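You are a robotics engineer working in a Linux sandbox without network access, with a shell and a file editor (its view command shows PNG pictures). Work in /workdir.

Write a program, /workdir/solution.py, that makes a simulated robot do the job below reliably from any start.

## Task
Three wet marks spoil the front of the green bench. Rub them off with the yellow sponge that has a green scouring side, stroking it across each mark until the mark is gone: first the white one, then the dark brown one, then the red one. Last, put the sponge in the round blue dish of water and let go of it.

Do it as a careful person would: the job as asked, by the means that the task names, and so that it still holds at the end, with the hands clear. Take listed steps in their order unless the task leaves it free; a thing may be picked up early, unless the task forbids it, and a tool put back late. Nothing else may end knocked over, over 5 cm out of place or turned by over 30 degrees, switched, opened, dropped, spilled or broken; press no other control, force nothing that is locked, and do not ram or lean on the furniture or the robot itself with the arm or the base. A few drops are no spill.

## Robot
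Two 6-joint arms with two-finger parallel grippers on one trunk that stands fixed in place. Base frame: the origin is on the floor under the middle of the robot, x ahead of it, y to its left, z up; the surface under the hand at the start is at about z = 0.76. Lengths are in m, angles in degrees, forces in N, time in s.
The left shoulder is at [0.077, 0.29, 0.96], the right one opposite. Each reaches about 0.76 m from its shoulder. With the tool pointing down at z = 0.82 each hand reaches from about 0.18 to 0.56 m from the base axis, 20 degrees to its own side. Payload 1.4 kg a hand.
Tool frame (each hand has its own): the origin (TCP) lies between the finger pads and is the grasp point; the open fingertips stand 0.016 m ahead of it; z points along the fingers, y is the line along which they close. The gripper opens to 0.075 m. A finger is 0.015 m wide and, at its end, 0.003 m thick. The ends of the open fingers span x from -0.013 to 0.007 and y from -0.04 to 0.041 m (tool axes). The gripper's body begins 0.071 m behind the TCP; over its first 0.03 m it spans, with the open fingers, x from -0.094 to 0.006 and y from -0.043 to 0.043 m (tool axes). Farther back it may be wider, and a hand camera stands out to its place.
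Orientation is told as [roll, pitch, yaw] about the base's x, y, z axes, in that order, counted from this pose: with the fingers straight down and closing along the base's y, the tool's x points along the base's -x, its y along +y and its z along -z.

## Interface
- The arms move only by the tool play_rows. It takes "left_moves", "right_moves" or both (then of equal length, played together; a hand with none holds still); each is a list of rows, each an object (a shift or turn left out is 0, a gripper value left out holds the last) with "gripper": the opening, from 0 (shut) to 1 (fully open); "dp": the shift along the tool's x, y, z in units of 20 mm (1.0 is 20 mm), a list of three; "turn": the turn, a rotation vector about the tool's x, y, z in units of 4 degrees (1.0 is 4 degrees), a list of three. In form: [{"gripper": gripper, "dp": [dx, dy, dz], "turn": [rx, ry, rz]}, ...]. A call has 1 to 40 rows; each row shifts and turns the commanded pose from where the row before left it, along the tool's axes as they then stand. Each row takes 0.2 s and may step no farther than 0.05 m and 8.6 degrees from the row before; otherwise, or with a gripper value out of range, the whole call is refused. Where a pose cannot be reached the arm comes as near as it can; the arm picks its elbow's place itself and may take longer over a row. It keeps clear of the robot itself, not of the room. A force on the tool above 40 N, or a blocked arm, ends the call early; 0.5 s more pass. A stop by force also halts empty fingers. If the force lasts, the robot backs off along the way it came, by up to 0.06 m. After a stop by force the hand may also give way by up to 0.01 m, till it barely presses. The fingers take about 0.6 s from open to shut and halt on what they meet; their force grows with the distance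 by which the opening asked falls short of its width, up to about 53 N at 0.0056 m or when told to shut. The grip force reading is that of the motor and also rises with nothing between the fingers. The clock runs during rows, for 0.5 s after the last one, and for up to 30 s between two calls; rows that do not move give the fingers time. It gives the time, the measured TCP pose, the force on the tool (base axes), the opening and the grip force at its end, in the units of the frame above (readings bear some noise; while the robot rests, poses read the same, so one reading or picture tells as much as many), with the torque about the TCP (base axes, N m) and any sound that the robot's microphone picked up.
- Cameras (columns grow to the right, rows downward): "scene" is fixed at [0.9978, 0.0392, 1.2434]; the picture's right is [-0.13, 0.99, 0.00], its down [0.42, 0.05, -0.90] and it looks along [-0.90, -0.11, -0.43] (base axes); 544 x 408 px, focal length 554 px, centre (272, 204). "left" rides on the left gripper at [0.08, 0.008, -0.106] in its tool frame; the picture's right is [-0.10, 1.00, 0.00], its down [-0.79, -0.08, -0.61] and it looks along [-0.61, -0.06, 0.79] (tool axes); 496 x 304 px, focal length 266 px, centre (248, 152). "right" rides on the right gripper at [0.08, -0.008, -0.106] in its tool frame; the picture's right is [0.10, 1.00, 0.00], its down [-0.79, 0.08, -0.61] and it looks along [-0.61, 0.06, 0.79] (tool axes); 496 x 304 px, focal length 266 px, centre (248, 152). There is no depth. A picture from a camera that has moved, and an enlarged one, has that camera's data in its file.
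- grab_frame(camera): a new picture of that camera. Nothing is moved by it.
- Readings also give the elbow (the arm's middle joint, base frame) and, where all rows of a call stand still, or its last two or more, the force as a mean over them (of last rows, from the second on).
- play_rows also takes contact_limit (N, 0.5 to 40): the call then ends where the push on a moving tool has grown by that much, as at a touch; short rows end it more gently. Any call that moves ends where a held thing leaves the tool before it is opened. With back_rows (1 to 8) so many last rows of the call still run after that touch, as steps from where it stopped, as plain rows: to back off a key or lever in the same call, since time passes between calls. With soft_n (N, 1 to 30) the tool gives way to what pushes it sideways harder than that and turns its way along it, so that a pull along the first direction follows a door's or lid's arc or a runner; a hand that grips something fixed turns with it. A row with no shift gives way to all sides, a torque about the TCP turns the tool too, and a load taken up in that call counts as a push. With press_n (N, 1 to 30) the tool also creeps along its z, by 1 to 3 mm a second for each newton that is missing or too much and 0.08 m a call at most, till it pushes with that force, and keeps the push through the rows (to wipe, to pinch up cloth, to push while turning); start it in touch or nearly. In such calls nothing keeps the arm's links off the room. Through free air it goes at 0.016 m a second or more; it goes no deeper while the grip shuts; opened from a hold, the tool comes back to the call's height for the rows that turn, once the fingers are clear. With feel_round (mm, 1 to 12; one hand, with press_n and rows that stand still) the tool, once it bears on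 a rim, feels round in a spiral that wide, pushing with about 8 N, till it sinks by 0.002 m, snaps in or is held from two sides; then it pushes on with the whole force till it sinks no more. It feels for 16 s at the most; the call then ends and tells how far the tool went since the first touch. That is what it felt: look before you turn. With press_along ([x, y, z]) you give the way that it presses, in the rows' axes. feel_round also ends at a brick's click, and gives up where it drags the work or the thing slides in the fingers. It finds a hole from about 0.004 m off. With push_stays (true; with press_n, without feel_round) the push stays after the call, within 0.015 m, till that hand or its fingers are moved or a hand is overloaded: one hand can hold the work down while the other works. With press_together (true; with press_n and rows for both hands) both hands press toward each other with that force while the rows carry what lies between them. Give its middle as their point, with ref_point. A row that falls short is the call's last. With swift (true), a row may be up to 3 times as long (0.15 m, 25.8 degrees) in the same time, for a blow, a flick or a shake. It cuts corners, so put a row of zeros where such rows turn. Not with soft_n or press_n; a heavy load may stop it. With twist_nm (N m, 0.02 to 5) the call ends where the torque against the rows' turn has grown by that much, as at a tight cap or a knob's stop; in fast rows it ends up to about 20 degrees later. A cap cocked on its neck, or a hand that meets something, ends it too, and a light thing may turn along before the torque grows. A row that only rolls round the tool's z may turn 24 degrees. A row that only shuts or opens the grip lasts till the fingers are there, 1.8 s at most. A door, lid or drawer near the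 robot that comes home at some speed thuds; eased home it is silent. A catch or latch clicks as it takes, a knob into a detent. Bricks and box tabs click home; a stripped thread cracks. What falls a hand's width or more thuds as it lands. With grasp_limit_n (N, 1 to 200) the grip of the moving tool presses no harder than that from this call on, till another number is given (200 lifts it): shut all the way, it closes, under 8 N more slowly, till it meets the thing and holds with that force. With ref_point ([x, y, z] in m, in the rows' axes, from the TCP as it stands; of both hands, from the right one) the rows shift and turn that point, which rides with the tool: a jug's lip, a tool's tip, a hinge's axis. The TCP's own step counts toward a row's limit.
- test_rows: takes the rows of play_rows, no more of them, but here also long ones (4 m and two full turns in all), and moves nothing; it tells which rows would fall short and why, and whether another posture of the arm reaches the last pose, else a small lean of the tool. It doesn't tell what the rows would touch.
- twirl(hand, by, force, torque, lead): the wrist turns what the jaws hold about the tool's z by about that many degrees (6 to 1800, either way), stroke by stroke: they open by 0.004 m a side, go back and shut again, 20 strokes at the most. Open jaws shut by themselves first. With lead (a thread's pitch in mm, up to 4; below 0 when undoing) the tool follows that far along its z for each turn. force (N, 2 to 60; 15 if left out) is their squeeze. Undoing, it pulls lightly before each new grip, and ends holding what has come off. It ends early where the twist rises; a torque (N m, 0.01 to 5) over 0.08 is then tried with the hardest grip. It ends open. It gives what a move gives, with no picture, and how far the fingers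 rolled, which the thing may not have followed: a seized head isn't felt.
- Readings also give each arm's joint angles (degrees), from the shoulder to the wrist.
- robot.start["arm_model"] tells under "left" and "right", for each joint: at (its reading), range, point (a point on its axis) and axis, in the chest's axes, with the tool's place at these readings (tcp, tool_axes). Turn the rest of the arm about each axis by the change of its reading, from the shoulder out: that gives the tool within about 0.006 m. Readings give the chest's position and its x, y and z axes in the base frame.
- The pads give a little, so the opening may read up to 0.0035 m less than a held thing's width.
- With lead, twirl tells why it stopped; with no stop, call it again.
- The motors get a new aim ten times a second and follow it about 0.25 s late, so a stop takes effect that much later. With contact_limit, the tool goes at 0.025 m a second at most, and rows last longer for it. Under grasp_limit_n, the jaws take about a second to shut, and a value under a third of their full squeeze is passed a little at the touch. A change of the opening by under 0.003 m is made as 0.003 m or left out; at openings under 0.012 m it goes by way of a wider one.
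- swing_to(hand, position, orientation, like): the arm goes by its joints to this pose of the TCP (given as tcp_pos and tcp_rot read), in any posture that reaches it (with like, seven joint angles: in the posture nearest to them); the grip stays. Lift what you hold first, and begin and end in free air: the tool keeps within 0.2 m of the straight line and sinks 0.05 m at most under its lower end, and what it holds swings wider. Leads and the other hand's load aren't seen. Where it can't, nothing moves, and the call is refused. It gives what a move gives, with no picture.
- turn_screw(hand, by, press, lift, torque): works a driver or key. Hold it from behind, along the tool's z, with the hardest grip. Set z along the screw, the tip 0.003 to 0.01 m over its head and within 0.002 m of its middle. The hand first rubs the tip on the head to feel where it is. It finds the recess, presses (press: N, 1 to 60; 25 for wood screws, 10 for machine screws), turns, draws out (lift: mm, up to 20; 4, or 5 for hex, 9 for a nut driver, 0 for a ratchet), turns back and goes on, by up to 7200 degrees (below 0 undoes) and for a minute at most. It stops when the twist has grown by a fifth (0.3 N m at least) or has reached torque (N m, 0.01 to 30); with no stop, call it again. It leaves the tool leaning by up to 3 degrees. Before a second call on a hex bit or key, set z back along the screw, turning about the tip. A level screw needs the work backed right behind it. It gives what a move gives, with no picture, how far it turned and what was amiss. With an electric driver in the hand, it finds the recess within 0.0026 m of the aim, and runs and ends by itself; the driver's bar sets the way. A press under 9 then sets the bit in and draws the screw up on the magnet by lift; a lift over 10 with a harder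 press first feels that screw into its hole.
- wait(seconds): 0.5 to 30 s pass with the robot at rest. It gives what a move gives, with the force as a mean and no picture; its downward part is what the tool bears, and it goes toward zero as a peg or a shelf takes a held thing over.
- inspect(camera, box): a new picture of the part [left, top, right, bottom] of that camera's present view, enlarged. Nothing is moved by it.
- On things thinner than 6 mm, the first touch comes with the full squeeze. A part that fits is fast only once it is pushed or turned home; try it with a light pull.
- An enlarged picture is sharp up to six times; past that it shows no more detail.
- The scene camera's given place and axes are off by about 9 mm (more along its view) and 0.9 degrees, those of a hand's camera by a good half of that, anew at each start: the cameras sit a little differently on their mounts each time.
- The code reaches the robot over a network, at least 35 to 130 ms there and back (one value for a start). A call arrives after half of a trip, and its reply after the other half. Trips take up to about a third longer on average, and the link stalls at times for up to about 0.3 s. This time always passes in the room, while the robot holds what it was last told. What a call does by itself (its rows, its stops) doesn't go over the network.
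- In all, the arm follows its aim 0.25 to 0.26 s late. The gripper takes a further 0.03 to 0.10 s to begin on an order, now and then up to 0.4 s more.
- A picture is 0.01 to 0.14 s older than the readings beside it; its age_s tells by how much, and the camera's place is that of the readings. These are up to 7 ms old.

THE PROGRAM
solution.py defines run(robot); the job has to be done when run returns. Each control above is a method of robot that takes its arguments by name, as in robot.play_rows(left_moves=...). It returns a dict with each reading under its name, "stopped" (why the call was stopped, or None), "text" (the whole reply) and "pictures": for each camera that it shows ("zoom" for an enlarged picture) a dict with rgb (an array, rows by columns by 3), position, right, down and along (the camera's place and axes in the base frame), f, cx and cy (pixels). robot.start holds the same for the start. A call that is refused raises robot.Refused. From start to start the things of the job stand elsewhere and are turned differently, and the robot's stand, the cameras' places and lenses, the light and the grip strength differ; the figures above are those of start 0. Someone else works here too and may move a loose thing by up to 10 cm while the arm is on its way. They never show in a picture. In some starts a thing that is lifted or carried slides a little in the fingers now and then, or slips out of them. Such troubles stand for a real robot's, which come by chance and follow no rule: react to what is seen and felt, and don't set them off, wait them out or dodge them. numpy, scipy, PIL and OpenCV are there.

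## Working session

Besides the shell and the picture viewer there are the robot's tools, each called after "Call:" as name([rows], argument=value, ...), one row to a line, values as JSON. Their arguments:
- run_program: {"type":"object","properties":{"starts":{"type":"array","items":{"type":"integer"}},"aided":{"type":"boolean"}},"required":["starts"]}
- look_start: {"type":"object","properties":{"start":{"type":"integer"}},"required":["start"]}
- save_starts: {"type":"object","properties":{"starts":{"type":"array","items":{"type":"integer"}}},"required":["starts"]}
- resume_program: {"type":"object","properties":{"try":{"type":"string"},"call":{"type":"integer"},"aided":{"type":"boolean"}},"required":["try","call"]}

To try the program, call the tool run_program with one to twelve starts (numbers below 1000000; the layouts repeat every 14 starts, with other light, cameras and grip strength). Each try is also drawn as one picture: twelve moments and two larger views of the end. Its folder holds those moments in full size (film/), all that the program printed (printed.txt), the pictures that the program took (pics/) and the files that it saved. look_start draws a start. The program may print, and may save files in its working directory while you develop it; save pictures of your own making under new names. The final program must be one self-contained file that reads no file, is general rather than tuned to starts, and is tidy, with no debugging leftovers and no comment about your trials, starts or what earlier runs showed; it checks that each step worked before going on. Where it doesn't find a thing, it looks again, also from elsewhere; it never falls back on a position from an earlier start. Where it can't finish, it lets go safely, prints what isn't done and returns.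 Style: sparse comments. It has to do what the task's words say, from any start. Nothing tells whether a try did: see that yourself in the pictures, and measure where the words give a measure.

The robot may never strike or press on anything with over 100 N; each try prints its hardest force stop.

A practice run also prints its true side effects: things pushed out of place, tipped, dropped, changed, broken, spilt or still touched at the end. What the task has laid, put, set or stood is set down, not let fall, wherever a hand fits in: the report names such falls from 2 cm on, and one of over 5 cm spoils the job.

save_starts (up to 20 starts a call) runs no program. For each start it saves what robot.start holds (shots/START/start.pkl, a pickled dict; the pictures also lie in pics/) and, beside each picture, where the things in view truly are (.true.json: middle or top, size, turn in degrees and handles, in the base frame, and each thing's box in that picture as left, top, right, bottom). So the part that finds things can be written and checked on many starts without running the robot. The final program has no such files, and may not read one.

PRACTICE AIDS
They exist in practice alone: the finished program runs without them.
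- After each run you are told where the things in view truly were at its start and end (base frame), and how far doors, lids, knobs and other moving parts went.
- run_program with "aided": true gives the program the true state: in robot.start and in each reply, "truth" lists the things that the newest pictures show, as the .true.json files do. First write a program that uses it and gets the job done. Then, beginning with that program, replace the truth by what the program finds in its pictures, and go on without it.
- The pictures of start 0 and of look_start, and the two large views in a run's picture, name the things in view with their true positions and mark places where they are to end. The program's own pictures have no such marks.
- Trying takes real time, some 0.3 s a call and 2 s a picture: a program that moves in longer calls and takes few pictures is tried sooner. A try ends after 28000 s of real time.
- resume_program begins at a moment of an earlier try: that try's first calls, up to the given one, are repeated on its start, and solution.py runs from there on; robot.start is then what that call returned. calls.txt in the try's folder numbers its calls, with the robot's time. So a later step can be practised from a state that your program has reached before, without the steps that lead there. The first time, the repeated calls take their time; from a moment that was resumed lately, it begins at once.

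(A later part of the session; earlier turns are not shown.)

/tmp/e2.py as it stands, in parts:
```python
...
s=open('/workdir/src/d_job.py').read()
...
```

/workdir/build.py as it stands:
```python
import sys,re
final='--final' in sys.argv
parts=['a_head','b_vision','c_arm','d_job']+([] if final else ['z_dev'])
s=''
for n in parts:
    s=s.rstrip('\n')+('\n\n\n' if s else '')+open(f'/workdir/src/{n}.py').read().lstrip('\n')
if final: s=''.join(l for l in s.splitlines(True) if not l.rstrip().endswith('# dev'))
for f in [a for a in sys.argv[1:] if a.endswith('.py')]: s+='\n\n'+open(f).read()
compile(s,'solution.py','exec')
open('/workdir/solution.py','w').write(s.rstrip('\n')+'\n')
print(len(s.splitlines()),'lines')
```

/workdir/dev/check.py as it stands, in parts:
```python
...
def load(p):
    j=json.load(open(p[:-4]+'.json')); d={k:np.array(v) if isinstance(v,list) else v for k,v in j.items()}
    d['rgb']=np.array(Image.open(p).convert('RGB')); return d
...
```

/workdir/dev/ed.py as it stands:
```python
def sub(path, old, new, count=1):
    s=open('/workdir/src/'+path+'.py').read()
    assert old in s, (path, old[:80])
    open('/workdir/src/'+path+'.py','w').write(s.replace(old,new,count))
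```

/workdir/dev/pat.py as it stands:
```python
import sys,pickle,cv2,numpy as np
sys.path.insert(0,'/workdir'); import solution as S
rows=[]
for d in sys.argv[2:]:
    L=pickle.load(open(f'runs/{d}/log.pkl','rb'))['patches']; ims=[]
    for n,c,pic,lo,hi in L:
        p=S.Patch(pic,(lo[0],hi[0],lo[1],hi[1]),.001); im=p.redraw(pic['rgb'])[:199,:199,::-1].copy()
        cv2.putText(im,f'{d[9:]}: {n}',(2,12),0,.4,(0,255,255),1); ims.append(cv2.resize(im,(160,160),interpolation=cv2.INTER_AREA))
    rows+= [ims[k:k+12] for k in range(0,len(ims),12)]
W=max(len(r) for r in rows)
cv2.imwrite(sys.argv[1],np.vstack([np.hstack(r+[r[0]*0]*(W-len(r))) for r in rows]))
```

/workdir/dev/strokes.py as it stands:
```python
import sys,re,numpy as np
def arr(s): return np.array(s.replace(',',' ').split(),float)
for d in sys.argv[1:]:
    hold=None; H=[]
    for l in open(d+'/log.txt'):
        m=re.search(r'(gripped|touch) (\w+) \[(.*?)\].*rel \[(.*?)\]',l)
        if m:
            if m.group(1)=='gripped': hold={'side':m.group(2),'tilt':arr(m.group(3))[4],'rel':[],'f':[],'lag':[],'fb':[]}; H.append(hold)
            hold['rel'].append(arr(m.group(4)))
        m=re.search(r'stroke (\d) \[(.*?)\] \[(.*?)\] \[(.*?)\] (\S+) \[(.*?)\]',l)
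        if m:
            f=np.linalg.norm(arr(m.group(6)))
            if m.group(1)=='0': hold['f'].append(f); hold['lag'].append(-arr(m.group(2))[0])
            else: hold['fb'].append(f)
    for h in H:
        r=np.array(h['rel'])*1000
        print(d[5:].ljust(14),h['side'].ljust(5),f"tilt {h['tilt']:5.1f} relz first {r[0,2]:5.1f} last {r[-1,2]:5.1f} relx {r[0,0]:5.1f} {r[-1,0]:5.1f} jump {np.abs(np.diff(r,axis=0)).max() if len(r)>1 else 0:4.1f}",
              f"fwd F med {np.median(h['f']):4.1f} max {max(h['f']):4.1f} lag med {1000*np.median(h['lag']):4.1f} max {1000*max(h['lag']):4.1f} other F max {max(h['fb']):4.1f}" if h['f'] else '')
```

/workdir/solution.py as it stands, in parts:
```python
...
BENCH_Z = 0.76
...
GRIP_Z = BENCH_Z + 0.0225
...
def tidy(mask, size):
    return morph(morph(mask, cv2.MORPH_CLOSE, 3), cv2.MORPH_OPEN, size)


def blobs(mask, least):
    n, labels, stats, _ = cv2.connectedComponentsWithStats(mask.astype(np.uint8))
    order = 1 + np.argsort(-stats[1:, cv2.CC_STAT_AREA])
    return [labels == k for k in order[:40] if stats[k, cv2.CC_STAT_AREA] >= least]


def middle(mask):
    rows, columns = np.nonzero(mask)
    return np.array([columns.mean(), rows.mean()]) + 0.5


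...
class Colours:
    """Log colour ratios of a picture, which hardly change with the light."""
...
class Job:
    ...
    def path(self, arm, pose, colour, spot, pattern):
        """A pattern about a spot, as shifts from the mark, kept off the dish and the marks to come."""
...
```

```bash
cd /workdir && python - <<'EOF'
import re,glob,numpy as np
def arrs(l): return [np.array(x.replace(',',' ').split(),float) for x in re.findall(r'\[([-\d\s.,e]+)\]',l)]
out=[]
for d in sorted(glob.glob('runs/02[6-9]_*')+glob.glob('runs/03[0-8]_*')):
    try: L=open(d+'/log.txt').read().split('\n')
    except: continue
    g=None; fits=[]; lie=None
    for l in L:
        if ' pick ' in l: fits=[]; lie=l.split()[4]
        if ' refit ' in l: fits.append(arrs(l)[1][2])
        if ' servo ' in l: sv=arrs(l)[1]
        if ' gripped ' in l:
            p=arrs(l)[1]; g=dict(d=d[5:],lie=lie,side=l.split()[3][0],z=p[2],tilt=-p[4],fit=fits[-1],fits=fits,res=sv[2],floors=[],fz=[],stops=0,rounds=0); out.append(g)
        if g and ' touch ' in l: g['floors'].append(arrs(l)[1][2])
        if g and 'stroke 0' in l: g['fz'].append(arrs(l)[4][2]); g['stops']+='False' in l
        if g and 'remains' in l: g['rounds']+=1
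for g in sorted(out,key=lambda g:g['z']):
    if g['fz']: print(g['d'].ljust(14),g['lie'].ljust(7),g['side'],f"t{g['tilt']:.0f} z {g['z']:.4f} fit {g['fit']:.4f} res {1000*g['res']:5.1f} floor {np.median(g['floors']):.4f} fzmax {max(g['fz']):4.1f} stops {g['stops']} rounds {g['rounds']}",np.round(1000*(np.array(g['fits'])-.7755)).astype(int))
EOF
```

```text
038_start1014  flat    l t37 z 0.7760 fit 0.7660 res  -2.0 floor 0.7775 fzmax 23.2 stops 2 rounds 15 [-12 -12 -12 -15 -11 -10  -9]
033_start236   flat    l t37 z 0.7762 fit 0.7681 res  -0.2 floor 0.7752 fzmax  8.8 stops 0 rounds 11 [-13 -11 -11 -12 -10  -7]
029_start208   flat    l t37 z 0.7777 fit 0.7681 res  -0.2 floor 0.7781 fzmax  7.0 stops 0 rounds 11 [-13 -10 -12 -12 -11  -7]
028_start153   flat    l t28 z 0.7780 fit 0.7710 res   1.5 floor 0.7769 fzmax 10.2 stops 0 rounds 11 [-9 -9 -8 -9 -6 -4]
029_start206   flat    l t38 z 0.7781 fit 0.7688 res  -0.9 floor 0.7790 fzmax  5.8 stops 0 rounds 5 [-7 -7 -9 -8 -8 -7]
030_start237   flat    l t26 z 0.7796 fit 0.7703 res  -0.8 floor 0.7782 fzmax  9.0 stops 0 rounds 8 [-8 -7 -6 -8 -7 -5]
031_start201   flat    l t36 z 0.7797 fit 0.7716 res   1.0 floor 0.7805 fzmax  8.2 stops 0 rounds 9 [-6 -7 -8 -6 -4]
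030_start237   flat    l t25 z 0.7813 fit 0.7698 res  -1.8 floor 0.7781 fzmax 20.2 stops 0 rounds 6 [-11  -9 -11  -8  -6]
028_start41    flat    l t28 z 0.7815 fit 0.7716 res  -0.6 floor 0.7816 fzmax 10.0 stops 0 rounds 11 [-9 -9 -7 -8 -7 -4]
034_start224   flat    l t37 z 0.7816 fit 0.7757 res   1.8 floor 0.7850 fzmax 22.2 stops 0 rounds 12 [-1 -1 -3 -1  0  0]
033_start231   flat    l t39 z 0.7827 fit 0.7787 res   3.4 floor 0.7894 fzmax 20.2 stops 2 rounds 18 [ 1  1  1 -1 -1  1  3]
029_start202   flat    l t37 z 0.7830 fit 0.7717 res  -2.1 floor 0.7862 fzmax  9.0 stops 0 rounds 9 [-4 -4 -7 -6 -4]
029_start214   flat    r t37 z 0.7830 fit 0.7774 res   2.4 floor 0.7844 fzmax  6.1 stops 0 rounds 9 [ -2 -12  -1 -12  -9  -7  -5  -3   2]
030_start227   flat    l t37 z 0.7830 fit 0.7746 res  -0.8 floor 0.7767 fzmax 28.8 stops 6 rounds 4 [ 6  2  0 -1 -1 -1]
030_start201   flat    l t37 z 0.7834 fit 0.7729 res  -1.9 floor 0.7832 fzmax  6.6 stops 0 rounds 5 [-3 -2 -2 -4 -4 -3]
031_start227   flat    l t37 z 0.7841 fit 0.7743 res  -2.1 floor 0.7784 fzmax 25.3 stops 0 rounds 4 [ 5  1 -1 -2 -1 -1]
028_start105   flat    l t39 z 0.7843 fit 0.7799 res   3.2 floor 0.7932 fzmax 10.1 stops 0 rounds 13 [0 0 1 0 1 4]
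035_start229   flat    l t38 z 0.7848 fit 0.7729 res  -3.2 floor 0.7866 fzmax  6.7 stops 0 rounds 3 [-1 -3 -4 -4 -3 -3]
030_start224   flat    l t38 z 0.7849 fit 0.7764 res   0.7 floor 0.7884 fzmax  8.4 stops 0 rounds 1 [ 1  1  0 -2 -1  1]
031_start224   flat    l t38 z 0.7854 fit 0.7760 res  -0.3 floor 0.7899 fzmax 10.3 stops 0 rounds 10 [ 0 -1 -3 -2  0  1]
029_start214   flat    l t40 z 0.7856 fit 0.7774 res  -0.2 floor 0.7887 fzmax  5.7 stops 0 rounds 3 [3 2 0 0 1 0 2]
033_start228   flat    l t39 z 0.7857 fit 0.7776 res   0.6 floor 0.7876 fzmax  5.8 stops 0 rounds 6 [4 2 1 0 0 1 1 2]
034_start227   flat    l t36 z 0.7859 fit 0.7739 res  -2.9 floor 0.7790 fzmax 23.0 stops 0 rounds 3 [ 6  0 -2 -2 -2]
033_start228   flat    r t38 z 0.7861 fit 0.7752 res  -0.9 floor 0.7862 fzmax  7.2 stops 0 rounds 5 [-1 -9 -1 -3 -2  0]
033_start226   flat    l t27 z 0.7865 fit 0.7758 res  -2.2 floor 0.7892 fzmax  9.4 stops 0 rounds 5 [2 2 0 1 0 0]
034_start227   flat    l t40 z 0.7867 fit 0.7759 res  -2.3 floor 0.7862 fzmax  8.3 stops 0 rounds 7 [5 3 1 0 0]
038_start1011  flat    l t40 z 0.7868 fit 0.7765 res  -1.4 floor 0.7848 fzmax 12.4 stops 1 rounds 11 [5 3 1 1 1]
029_start213   flat    l t40 z 0.7869 fit 0.7766 res  -0.9 floor 0.7849 fzmax 11.5 stops 0 rounds 10 [4 3 1 1 1]
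033_start227   flat    l t36 z 0.7870 fit 0.7746 res  -3.3 floor 0.7835 fzmax 13.9 stops 0 rounds 4 [ 6  1 -1 -1 -1]
028_start32    flat    r t41 z 0.7872 fit 0.7759 res  -1.0 floor 0.7876 fzmax  6.6 stops 0 rounds 6 [ -2 -10  -2  -9 -10  -7  -1   0]
033_start235   flat    l t42 z 0.7872 fit 0.7796 res  -1.5 floor 0.7888 fzmax  9.3 stops 0 rounds 11 [6 4 3 3 4 4 4 4]
033_start226   flat    l t29 z 0.7873 fit 0.7773 res  -1.5 floor 0.7882 fzmax  9.1 stops 0 rounds 3 [4 3 1 2 2]
031_start226   flat    l t28 z 0.7874 fit 0.7767 res  -2.3 floor 0.7876 fzmax  9.9 stops 0 rounds 4 [4 3 0 1 1]
029_start198   flat    l t27 z 0.7876 fit 0.7759 res  -1.9 floor 0.7874 fzmax 10.4 stops 0 rounds 11 [4 3 1 0 0]
035_start231   flat    l t39 z 0.7877 fit 0.7781 res   0.7 floor 0.7936 fzmax  8.6 stops 0 rounds 10 [1 1 2 0 0 0 1 3]
030_start224   flat    l t39 z 0.7879 fit 0.7779 res  -1.1 floor 0.7884 fzmax  8.9 stops 0 rounds 7 [4 3 1 2 2]
028_start31    flat    l t40 z 0.7880 fit 0.7769 res  -3.0 floor 0.7890 fzmax 13.6 stops 0 rounds 9 [5 4 2 1 1]
029_start207   flat    l t29 z 0.7883 fit 0.7790 res   0.8 floor 0.7887 fzmax  8.4 stops 0 rounds 11 [4 4 2 2 4]
031_start226   flat    l t28 z 0.7886 fit 0.7758 res  -3.7 floor 0.7906 fzmax  9.0 stops 0 rounds 6 [2 2 0 0 0]
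031_start227   flat    l t39 z 0.7886 fit 0.7763 res  -2.9 floor 0.7860 fzmax 10.8 stops 0 rounds 8 [5 3 1 1 1 1 1 1]
030_start227   flat    l t39 z 0.7888 fit 0.7764 res  -2.7 floor 0.7883 fzmax  7.9 stops 0 rounds 5 [5 3 1 1 1]
033_start227   flat    l t39 z 0.7888 fit 0.7763 res  -2.8 floor 0.7886 fzmax  7.4 stops 0 rounds 6 [5 3 1 1 1]
028_start32    flat    l t39 z 0.7895 fit 0.7760 res  -2.7 floor 0.7911 fzmax  6.2 stops 0 rounds 8 [5 2 1 1 1 1]
030_start204   flat    r t39 z 0.7895 fit 0.7781 res  -1.0 floor 0.7905 fzmax  6.9 stops 0 rounds 6 [ 5 -3 -2 -2  1  1  3]
034_start231   flat    l t40 z 0.7900 fit 0.7804 res   2.0 floor 0.7931 fzmax  9.6 stops 0 rounds 8 [ 2  1  1 -1  1  3  5  5]
035_start229   flat    r t37 z 0.7907 fit 0.7785 res  -2.3 floor 0.7883 fzmax  6.5 stops 0 rounds 6 [5 1 1 2 3]
029_start204   flat    r t42 z 0.7917 fit 0.7798 res  -1.8 floor 0.7942 fzmax  6.9 stops 0 rounds 4 [ 6 -3 -4 -2  4  5  4  4  4  4]
029_start205   flat    l t44 z 0.7930 fit 0.7860 res   1.7 floor 0.7926 fzmax 10.9 stops 0 rounds 13 [15 17 14 12 11 11 11]
030_start225   flat    l t40 z 0.7932 fit 0.7845 res  -0.0 floor 0.7956 fzmax 27.2 stops 0 rounds 7 [18 20 16 13 12 12 12 13  9  9]
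030_start204   flat    l t42 z 0.7939 fit 0.7846 res   0.2 floor 0.7960 fzmax  6.7 stops 0 rounds 4 [17 18 15 13 11  9]
031_start225   flat    l t40 z 0.7940 fit 0.7857 res   0.6 floor 0.7952 fzmax 25.7 stops 0 rounds 7 [24 26 20 17 14 13 10 10]
030_start201   flat    r t37 z 0.7941 fit 0.7801 res  -1.0 floor 0.7883 fzmax  7.6 stops 0 rounds 8 [4 1 1 2 5]
029_start206   flat    r t44 z 0.7945 fit 0.7874 res   2.5 floor 0.7957 fzmax  7.4 stops 0 rounds 7 [14 15 10  9 11 11 12]
028_start119   flat    l t42 z 0.7946 fit 0.7850 res   0.0 floor 0.7958 fzmax 10.2 stops 0 rounds 16 [15 16 13 11 10 11 10]
031_start233   flat    l t42 z 0.7955 fit 0.7844 res  -1.6 floor 0.7961 fzmax 10.8 stops 0 rounds 10 [18 19 16 13 11  9]
029_start204   flat    l t42 z 0.7967 fit 0.7847 res  -1.6 floor 0.7991 fzmax  5.9 stops 0 rounds 6 [16 17 15 12 11  9]
029_start196   flat    l t39 z 0.7985 fit 0.7863 res  -0.7 floor 0.8013 fzmax  9.4 stops 0 rounds 8 [10 11 10  9 10 11]
034_start225   flat    l t42 z 0.7996 fit 0.7881 res  -1.9 floor 0.8003 fzmax 28.9 stops 0 rounds 8 [24 27 22 19 16 16 16 13]
031_start225   flat    l t42 z 0.8014 fit 0.7918 res   0.4 floor 0.8016 fzmax  7.5 stops 0 rounds 1 [20 26 24 21 18 16]
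034_start225   flat    l t42 z 0.8014 fit 0.7920 res   0.4 floor 0.8021 fzmax  7.6 stops 0 rounds 1 [20 25 23 20 18 17]
038_start1009  flat    l t43 z 0.8036 fit 0.7917 res  -1.2 floor 0.8050 fzmax  9.5 stops 0 rounds 7 [20 25 22 20 18 16]
029_start197   flat    l t42 z 0.8040 fit 0.7920 res  -1.7 floor 0.8017 fzmax 28.6 stops 0 rounds 9 [19 25 22 20 18 17]
030_start225   flat    l t42 z 0.8040 fit 0.7918 res  -2.1 floor 0.8058 fzmax  6.6 stops 0 rounds 1 [20 26 23 20 18 16]
```

```bash
cd /workdir && python - <<'EOF'
import pickle,sys,cv2,re,numpy as np
sys.path.insert(0,'/workdir')
import solution as S
ims=[]
for d,ks in (('038_start1014',(4,9)),('038_start1011',(1,8)),('038_start1009',(0,5)),('033_start231',(1,12)),('033_start235',(1,8)),('034_start227',(0,8))):
    L=pickle.load(open(f'runs/{d}/log.pkl','rb'))['pics']
    T=[i for i,p in enumerate(L) if 'touch' in p[1]]
    for k in ks:
        i=T[min(k,len(T)-1)]; n,tag,pic,pose,tr=L[i+1]
        s=[x for x in (tr or L[i][4]) if x['name']=='sponge'][0]
        rgb=pic['rgb']; c=S.Colours(pic); m=S.blobs(S.tidy(c.yellow,3),60); u,v=S.middle(np.any(m,0)).astype(int)
        w=int(pic['f']*0.075/np.linalg.norm(np.array(s['centre'])-pic['position']))
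        im=cv2.getRectSubPix(rgb,(2*w,int(1.5*w)),(float(u),float(v-w*.15)))
        im=cv2.resize(im,(440,330),interpolation=cv2.INTER_CUBIC)[...,::-1].copy()
        cv2.putText(im,f'{d} {n} z{L[i][3][2]:.4f}',(2,14),0,.5,(0,255,255),1); ims.append(im)
cv2.imwrite('/tmp/t.png',np.vstack([np.hstack(ims[k:k+4]) for k in range(0,12,4)]))
EOF
```

```text
(no output)
```

View /tmp/t.png

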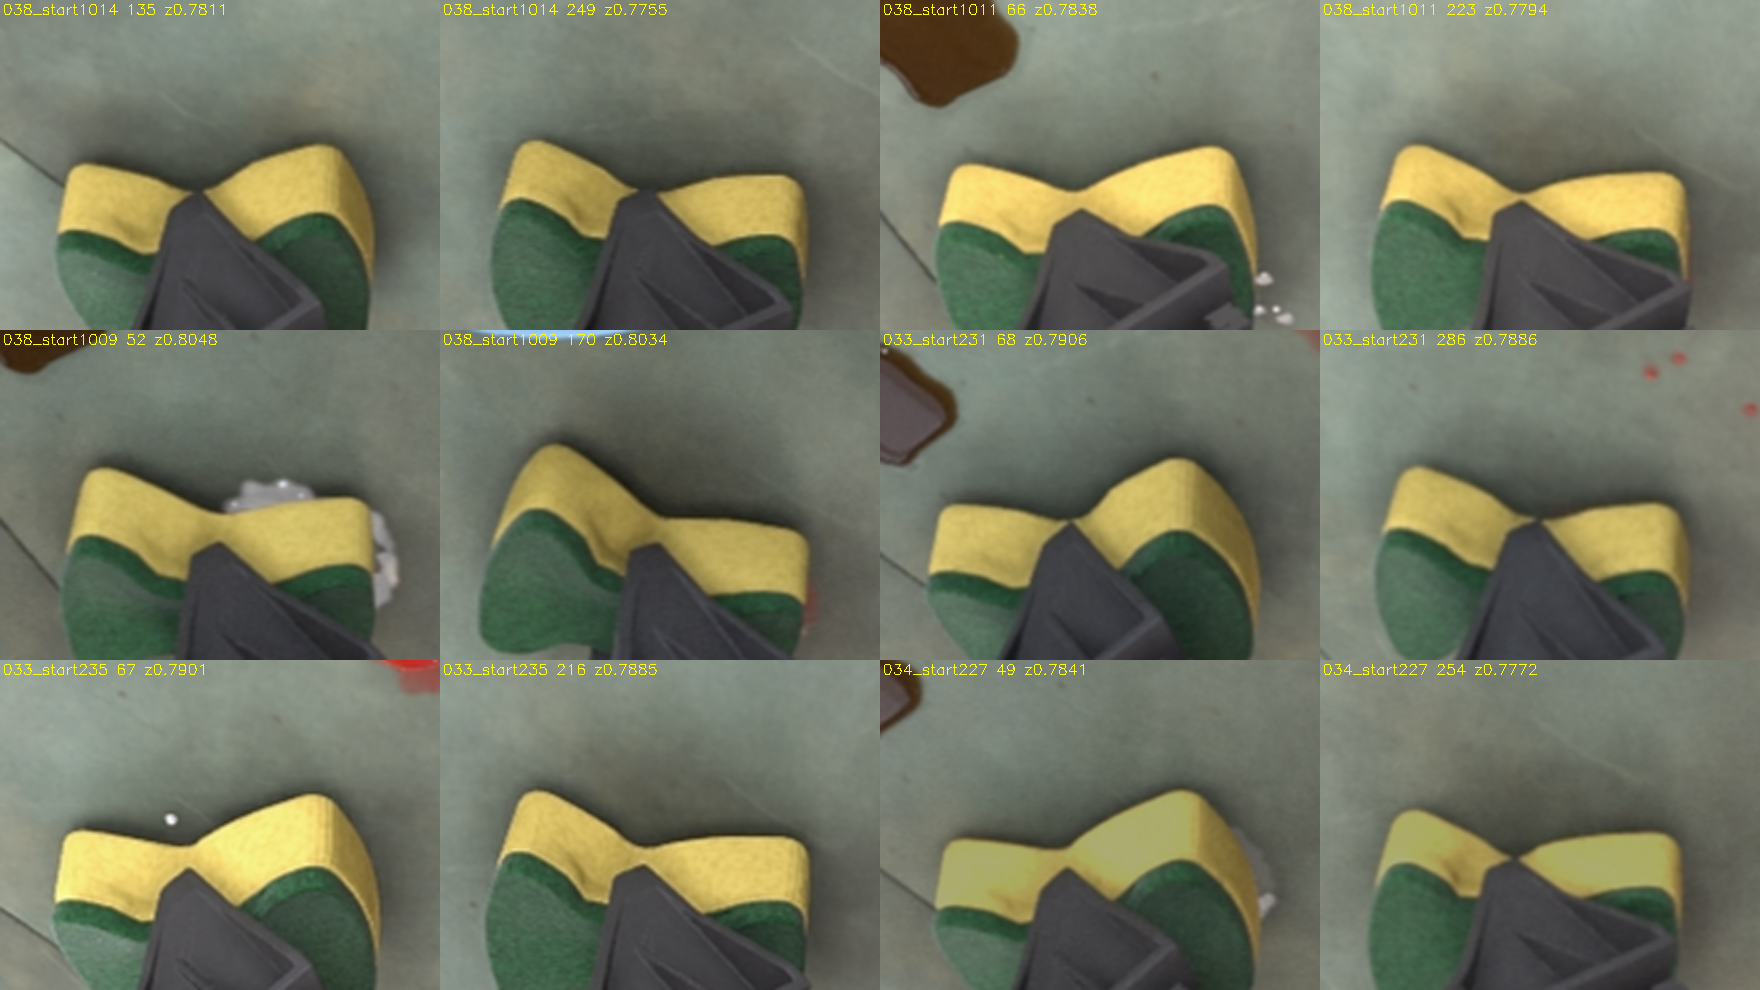

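```bash
cd /workdir && python - <<'EOF'
import sys; sys.path.insert(0,'/workdir/dev')
from ed import sub
sub('a_head','GRIP_Z = BENCH_Z + 0.0225','GRIP_Z = BENCH_Z + 0.0265')
sub('a_head','(-0.073, 0.014), (-0.04, 0.01), (0.0, 0.007))','(-0.073, 0.016), (-0.04, 0.013), (0.0, 0.011))')
sub('d_job','(0.03 * along, GRIP_Z + 0.005)','(0.03 * along, GRIP_Z)')
EOF
python build.py; cat > dev/tipview.py <<'EOF'
import pickle,sys,cv2,re,numpy as np
sys.path.insert(0,'/workdir')
import solution as S
ims=[]
for d in sys.argv[2:]:
    L=pickle.load(open(f'runs/{d}/log.pkl','rb'))['pics']
    T=[i for i,p in enumerate(L) if 'touch' in p[1] and L[i+1][1]!=p[1].split()[0] and L[i+1][2]['f']>300]
    for i in (T[0],T[-1]):
        n,tag,pic,pose,tr=L[i+1]
        s=[x for x in (tr or L[i][4]) if x['name']=='sponge'][0]
        rgb=pic['rgb']; c=S.Colours(pic); m=S.blobs(S.tidy(c.yellow,3),60); u,v=S.middle(np.any(m,0)).astype(int)
        w=int(pic['f']*0.075/np.linalg.norm(np.array(s['centre'])-pic['position']))
        im=cv2.getRectSubPix(rgb,(2*w,int(1.2*w)),(float(u),float(v)))
        im=cv2.resize(im,(300,180),interpolation=cv2.INTER_CUBIC)[...,::-1].copy()
        cv2.putText(im,f'{d} {n} z{L[i][3][2]:.4f}',(2,14),0,.45,(0,255,255),1); ims.append(im)
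while len(ims)%6: ims.append(ims[0]*0)
cv2.imwrite(sys.argv[1],np.vstack([np.hstack(ims[k:k+6]) for k in range(0,len(ims),6)]))
EOF
```

```text
1410 lines
```

Call:
run_program(starts=[1009,1011,1014,231,197,1015,1016,1017,1018,1019,1020,1021], aided=true)

```text
start 1009: the program ran to its end; ended at 338 s after 307 calls; force stops 0; side effects: none; picture: runs/039_start1009/film.png
truly, at the start (base frame, m): sponge middle [0.448, 0.219, 0.776]; blue water dish middle [0.351, -0.161, 0.787], turned 25.0 degrees
truly, at the end (base frame, m): sponge middle [0.351, -0.161, 0.78]; blue water dish middle [0.351, -0.161, 0.787], turned 25.0 degrees
done: white
done: brown
done: red
done: dish

start 1011: the program ran to its end; ended at 392 s after 327 calls; force stops 0; side effects: none; picture: runs/039_start1011/film.png
truly, at the start (base frame, m): sponge middle [0.445, 0.256, 0.776]; blue water dish middle [0.395, -0.204, 0.787], turned 124.0 degrees; steel strip middle [0.636, 0.346, 0.761], turned 57.0 degrees; steel strip middle [0.659, 0.349, 0.761], turned 64.0 degrees; steel strip middle [0.65, 0.413, 0.761], turned 36.0 degrees
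truly, at the end (base frame, m): sponge middle [0.404, -0.202, 0.78]; blue water dish middle [0.396, -0.206, 0.787], turned 124.0 degrees
done: white
done: brown
done: red
done: dish

start 1014: the program ran to its end; ended at 411 s after 341 calls; force stops 0; side effects: none; picture: runs/039_start1014/film.png
truly, at the start (base frame, m): sponge middle [0.486, 0.213, 0.776]; blue water dish middle [0.457, -0.235, 0.787], turned 154.0 degrees
truly, at the end (base frame, m): sponge middle [0.458, -0.226, 0.78]; blue water dish middle [0.457, -0.235, 0.787], turned 154.0 degrees
done: white
done: brown
done: red
done: dish

start 231: the program ran to its end; ended at 353 s after 322 calls; force stops 0; side effects: none; picture: runs/039_start231/film.png
truly, at the start (base frame, m): sponge middle [0.504, 0.185, 0.776]; blue water dish middle [0.391, -0.133, 0.787], turned -170.0 degrees
truly, at the end (base frame, m): sponge middle [0.385, -0.141, 0.78]; blue water dish middle [0.392, -0.134, 0.787], turned -170.0 degrees
done: white
done: brown
done: red
done: dish

start 197: the program ran to its end; ended at 298 s after 276 calls; force stops 0; side effects: none; picture: runs/039_start197/film.png
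truly, at the start (base frame, m): sponge middle [0.448, 0.219, 0.776]; blue water dish middle [0.351, -0.161, 0.787], turned 25.0 degrees; steel strip middle [0.636, 0.296, 0.761], turned 57.0 degrees
truly, at the end (base frame, m): sponge middle [0.351, -0.158, 0.78]; blue water dish middle [0.352, -0.163, 0.787], turned 25.0 degrees
done: white
done: brown
done: red
done: dish

start 1015: the program ran to its end; ended at 318 s after 281 calls; force stops 0; side effects: none; picture: runs/039_start1015/film.png
truly, at the start (base frame, m): sponge middle [0.504, 0.185, 0.776]; blue water dish middle [0.391, -0.133, 0.787], turned -170.0 degrees
truly, at the end (base frame, m): sponge middle [0.392, -0.132, 0.78]; blue water dish middle [0.393, -0.135, 0.787], turned -170.0 degrees
done: white
done: brown
done: red
done: dish

start 1016: the program ran to its end; ended at 401 s after 350 calls; force stops 0; side effects: none; picture: runs/039_start1016/film.png
truly, at the start (base frame, m): sponge middle [0.56, 0.167, 0.776]; blue water dish middle [0.501, -0.302, 0.787], turned 63.0 degrees
truly, at the end (base frame, m): sponge middle [0.51, -0.294, 0.78]; blue water dish middle [0.509, -0.302, 0.787], turned 63.0 degrees
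done: white
done: brown
done: red
done: dish

start 1017: the program ran to its end; ended at 299 s after 273 calls; force stops 0; side effects: none; picture: runs/039_start1017/film.png
truly, at the start (base frame, m): sponge middle [0.503, 0.236, 0.776]; blue water dish middle [0.423, -0.198, 0.787], turned -51.0 degrees
truly, at the end (base frame, m): sponge middle [0.43, -0.192, 0.78]; blue water dish middle [0.424, -0.199, 0.787], turned -51.0 degrees
done: white
done: brown
done: red
done: dish

start 1018: the program ran to its end; ended at 397 s after 335 calls; force stops 0; side effects: none; picture: runs/039_start1018/film.png
truly, at the start (base frame, m): sponge middle [0.54, 0.147, 0.776]; blue water dish middle [0.472, -0.302, 0.787], turned -172.0 degrees
truly, at the end (base frame, m): sponge middle [0.477, -0.292, 0.78]; blue water dish middle [0.479, -0.302, 0.787], turned -173.0 degrees
done: white
done: brown
done: red
done: dish

start 1019: the program ran to its end; ended at 450 s after 397 calls; force stops 0; side effects: none; picture: runs/039_start1019/film.png
truly, at the start (base frame, m): sponge middle [0.491, 0.206, 0.776]; blue water dish middle [0.467, -0.265, 0.787], turned -16.0 degrees
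truly, at the end (base frame, m): sponge middle [0.469, -0.262, 0.78]; blue water dish middle [0.468, -0.265, 0.787], turned -16.0 degrees
done: white
done: brown
done: red
done: dish

start 1020: the program ran to its end; ended at 477 s after 416 calls; force stops 0; side effects: none; picture: runs/039_start1020/film.png
truly, at the start (base frame, m): sponge middle [0.538, 0.239, 0.776]; blue water dish middle [0.516, -0.199, 0.787], turned 127.0 degrees
truly, at the end (base frame, m): sponge middle [0.511, -0.197, 0.78]; blue water dish middle [0.516, -0.199, 0.787], turned 127.0 degrees
done: white
done: brown
done: red
done: dish

start 1021: the program ran to its end; ended at 387 s after 307 calls; force stops 0; side effects: none; picture: runs/039_start1021/film.png
truly, at the start (base frame, m): sponge middle [0.462, 0.195, 0.776]; blue water dish middle [0.373, -0.158, 0.787], turned -7.0 degrees
truly, at the end (base frame, m): sponge middle [0.374, -0.159, 0.78]; blue water dish middle [0.373, -0.158, 0.787], turned -7.0 degrees
done: white
done: brown
done: red
done: dish
```

```bash
cd /workdir; python dev/strokes.py runs/039_*; for d in runs/039_*; do echo -n "$(basename $d) rounds $(grep -c remains $d/log.txt) overlap "; grep overlap $d/log.txt | awk '{printf "%s/%s ", $4,$5}'; echo; done; python dev/tipview.py /tmp/t.png $(cd runs; ls -d 039_*); python dev/check.py /tmp/chk.png $(cd runs; ls -d 039_* | head -6); python dev/check.py /tmp/chk2.png $(cd runs; ls -d 039_* | tail -6)
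```

```text
039_start1009  left  tilt -42.5 relz first -31.7 last -38.4 relx   5.8  -7.8 jump  8.6 fwd F med 11.2 max 20.2 lag med  0.2 max  6.5 other F max  9.8
039_start1011  left  tilt -40.2 relz first -14.5 last -16.2 relx   2.1   4.2 jump  7.4 fwd F med 11.5 max 17.5 lag med -0.2 max  9.6 other F max  9.9
039_start1014  left  tilt -36.6 relz first  -5.7 last -10.0 relx  -2.1   1.0 jump  3.7 fwd F med 11.4 max 18.4 lag med  1.2 max  7.4 other F max 13.8
039_start1014  right tilt -16.0 relz first -18.1 last -12.5 relx  -0.4   1.3 jump  5.6 
039_start1015  left  tilt -38.0 relz first -14.9 last -22.7 relx   9.6  -3.0 jump  9.1 fwd F med 11.8 max 16.2 lag med  1.1 max 14.4 other F max 11.8
039_start1016  left  tilt -42.5 relz first -22.9 last -26.2 relx   2.5   4.3 jump  7.2 fwd F med 14.0 max 16.6 lag med -0.1 max  2.4 other F max 10.8
039_start1016  right tilt -39.2 relz first -16.4 last -10.8 relx   1.4   0.1 jump  5.3 fwd F med 12.3 max 15.8 lag med  0.1 max  3.0 other F max 12.8
039_start1017  left  tilt -42.9 relz first -23.0 last -28.3 relx   3.5  -0.4 jump  8.5 fwd F med 11.0 max 14.4 lag med  0.0 max  3.1 other F max  9.7
039_start1018  left  tilt -37.0 relz first  -6.7 last  -7.6 relx   2.1  -0.7 jump  2.7 fwd F med 13.6 max 17.7 lag med -0.2 max  0.9 other F max 11.5
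039_start1018  right tilt -42.7 relz first -20.1 last -17.8 relx   4.7   4.2 jump  9.3 fwd F med 10.5 max 18.9 lag med  0.2 max  1.4 other F max 10.1
039_start1019  left  tilt -28.9 relz first -14.8 last -15.8 relx   2.5   5.7 jump  4.2 fwd F med 12.6 max 16.0 lag med -0.2 max 10.3 other F max 13.9
039_start1019  right tilt -16.9 relz first -13.9 last  -8.1 relx  -1.8   1.0 jump  5.8 
039_start1020  left  tilt -34.9 relz first  -4.6 last  -8.4 relx  -4.9  -1.5 jump  5.0 fwd F med 11.7 max 16.8 lag med  0.1 max  2.2 other F max 10.5
039_start1020  right tilt -16.6 relz first -12.7 last  -9.7 relx  -1.0  -0.6 jump  3.0 
039_start1021  left  tilt -26.0 relz first  -8.7 last -11.6 relx  -3.1   4.7 jump  6.6 fwd F med 11.9 max 17.6 lag med  4.5 max 14.0 other F max 10.3
039_start197   left  tilt -42.3 relz first -28.8 last -35.6 relx   7.6  -5.5 jump  9.9 fwd F med  9.3 max 14.0 lag med  8.7 max 13.9 other F max 10.0
039_start231   left  tilt -38.3 relz first -15.5 last -23.5 relx   9.6  -1.8 jump  9.4 fwd F med 11.1 max 15.4 lag med  0.6 max  5.0 other F max 12.1
039_start1009 rounds 10 overlap 0.73/8.3 0.75/8.0 0.75/8.7 0.8/8.0 
039_start1011 rounds 11 overlap 0.74/7.7 0.77/8.5 0.78/7.8 0.83/8.0 
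039_start1014 rounds 10 overlap 0.76/9.6 0.8/9.6 0.82/10.2 
039_start1015 rounds 9 overlap 0.83/8.3 0.84/8.4 0.88/9.0 0.88/8.1 
039_start1016 rounds 10 overlap 0.72/8.0 0.75/9.1 0.75/8.9 
039_start1017 rounds 8 overlap 0.71/7.6 0.73/8.0 0.75/7.8 0.76/8.6 
039_start1018 rounds 9 overlap 0.75/8.7 0.71/9.0 0.74/8.7 
039_start1019 rounds 12 overlap 0.76/8.0 0.76/8.0 0.77/8.4 
039_start1020 rounds 14 overlap 0.7/8.0 0.69/8.1 0.69/8.0 
039_start1021 rounds 10 overlap 0.8/8.1 0.81/8.8 0.8/8.6 0.81/8.7 
039_start197 rounds 7 overlap 0.71/8.6 0.72/8.6 0.74/8.4 0.76/8.6 
039_start231 rounds 11 overlap 0.87/10.0 0.9/9.9 0.91/9.3 0.91/9.5 
```

View /tmp/t.png

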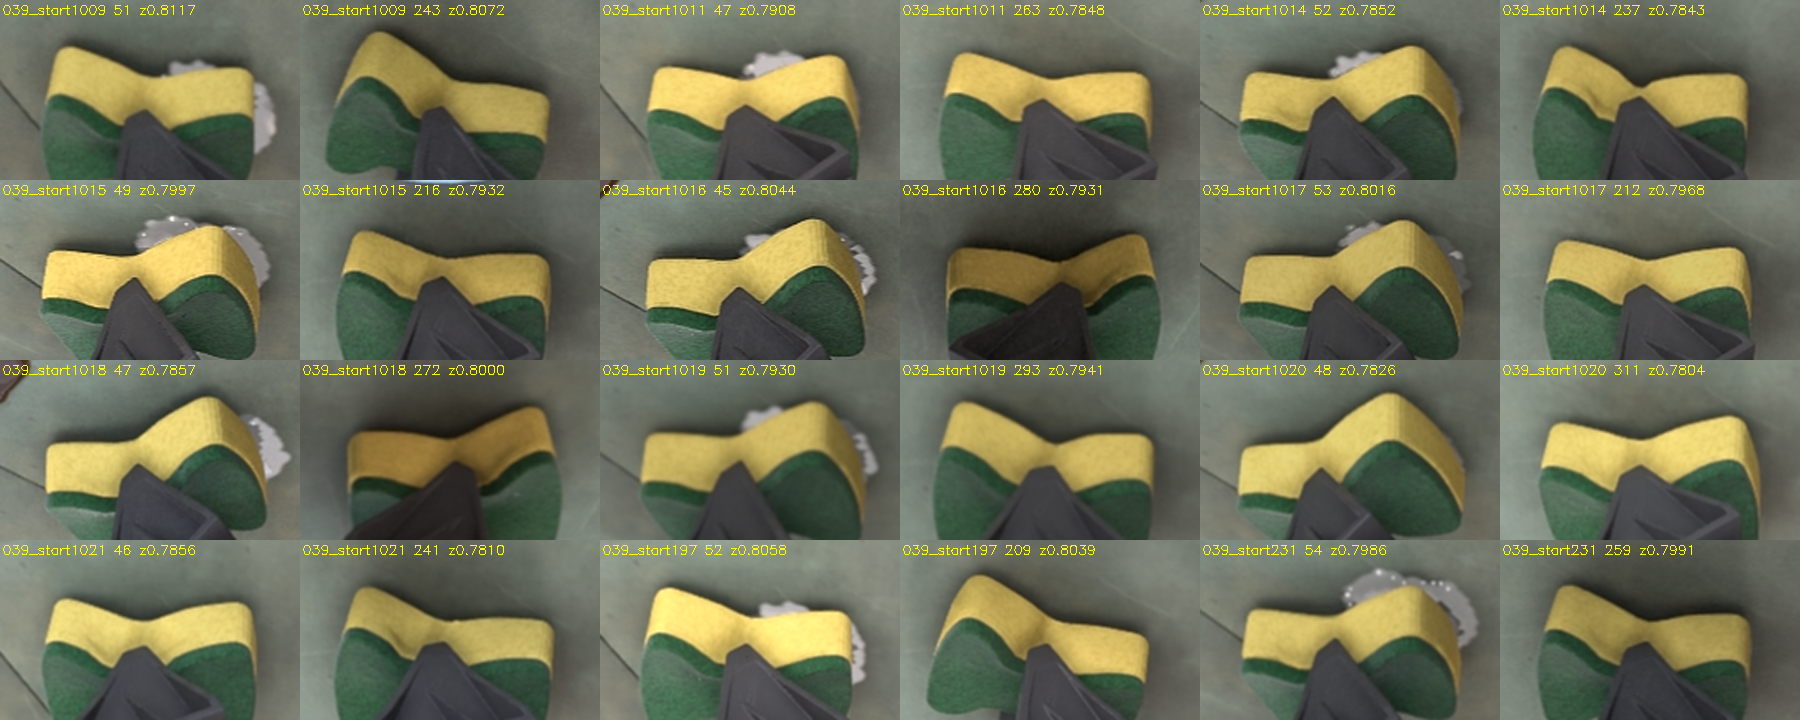

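View /tmp/chk.png

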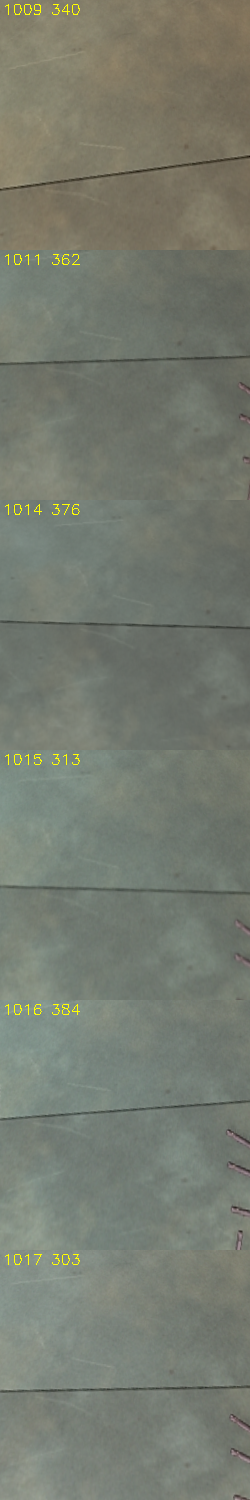

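View /tmp/chk2.png

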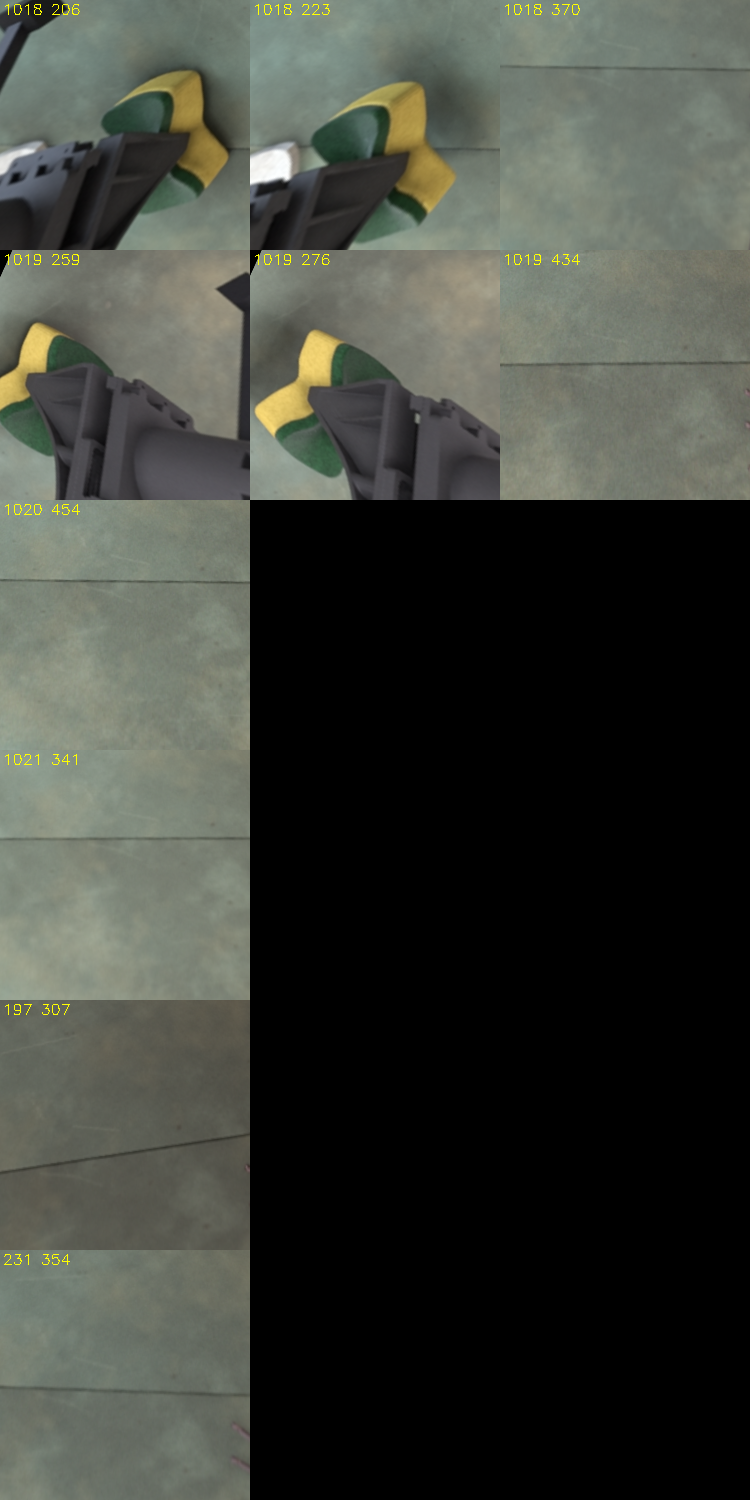

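```bash
cd /workdir && python dev/pat.py /tmp/pat.png $(cd runs; ls -d 039_* | head -6); python dev/pat.py /tmp/pat2.png $(cd runs; ls -d 039_* | tail -6)
```

```text
(no output)
```

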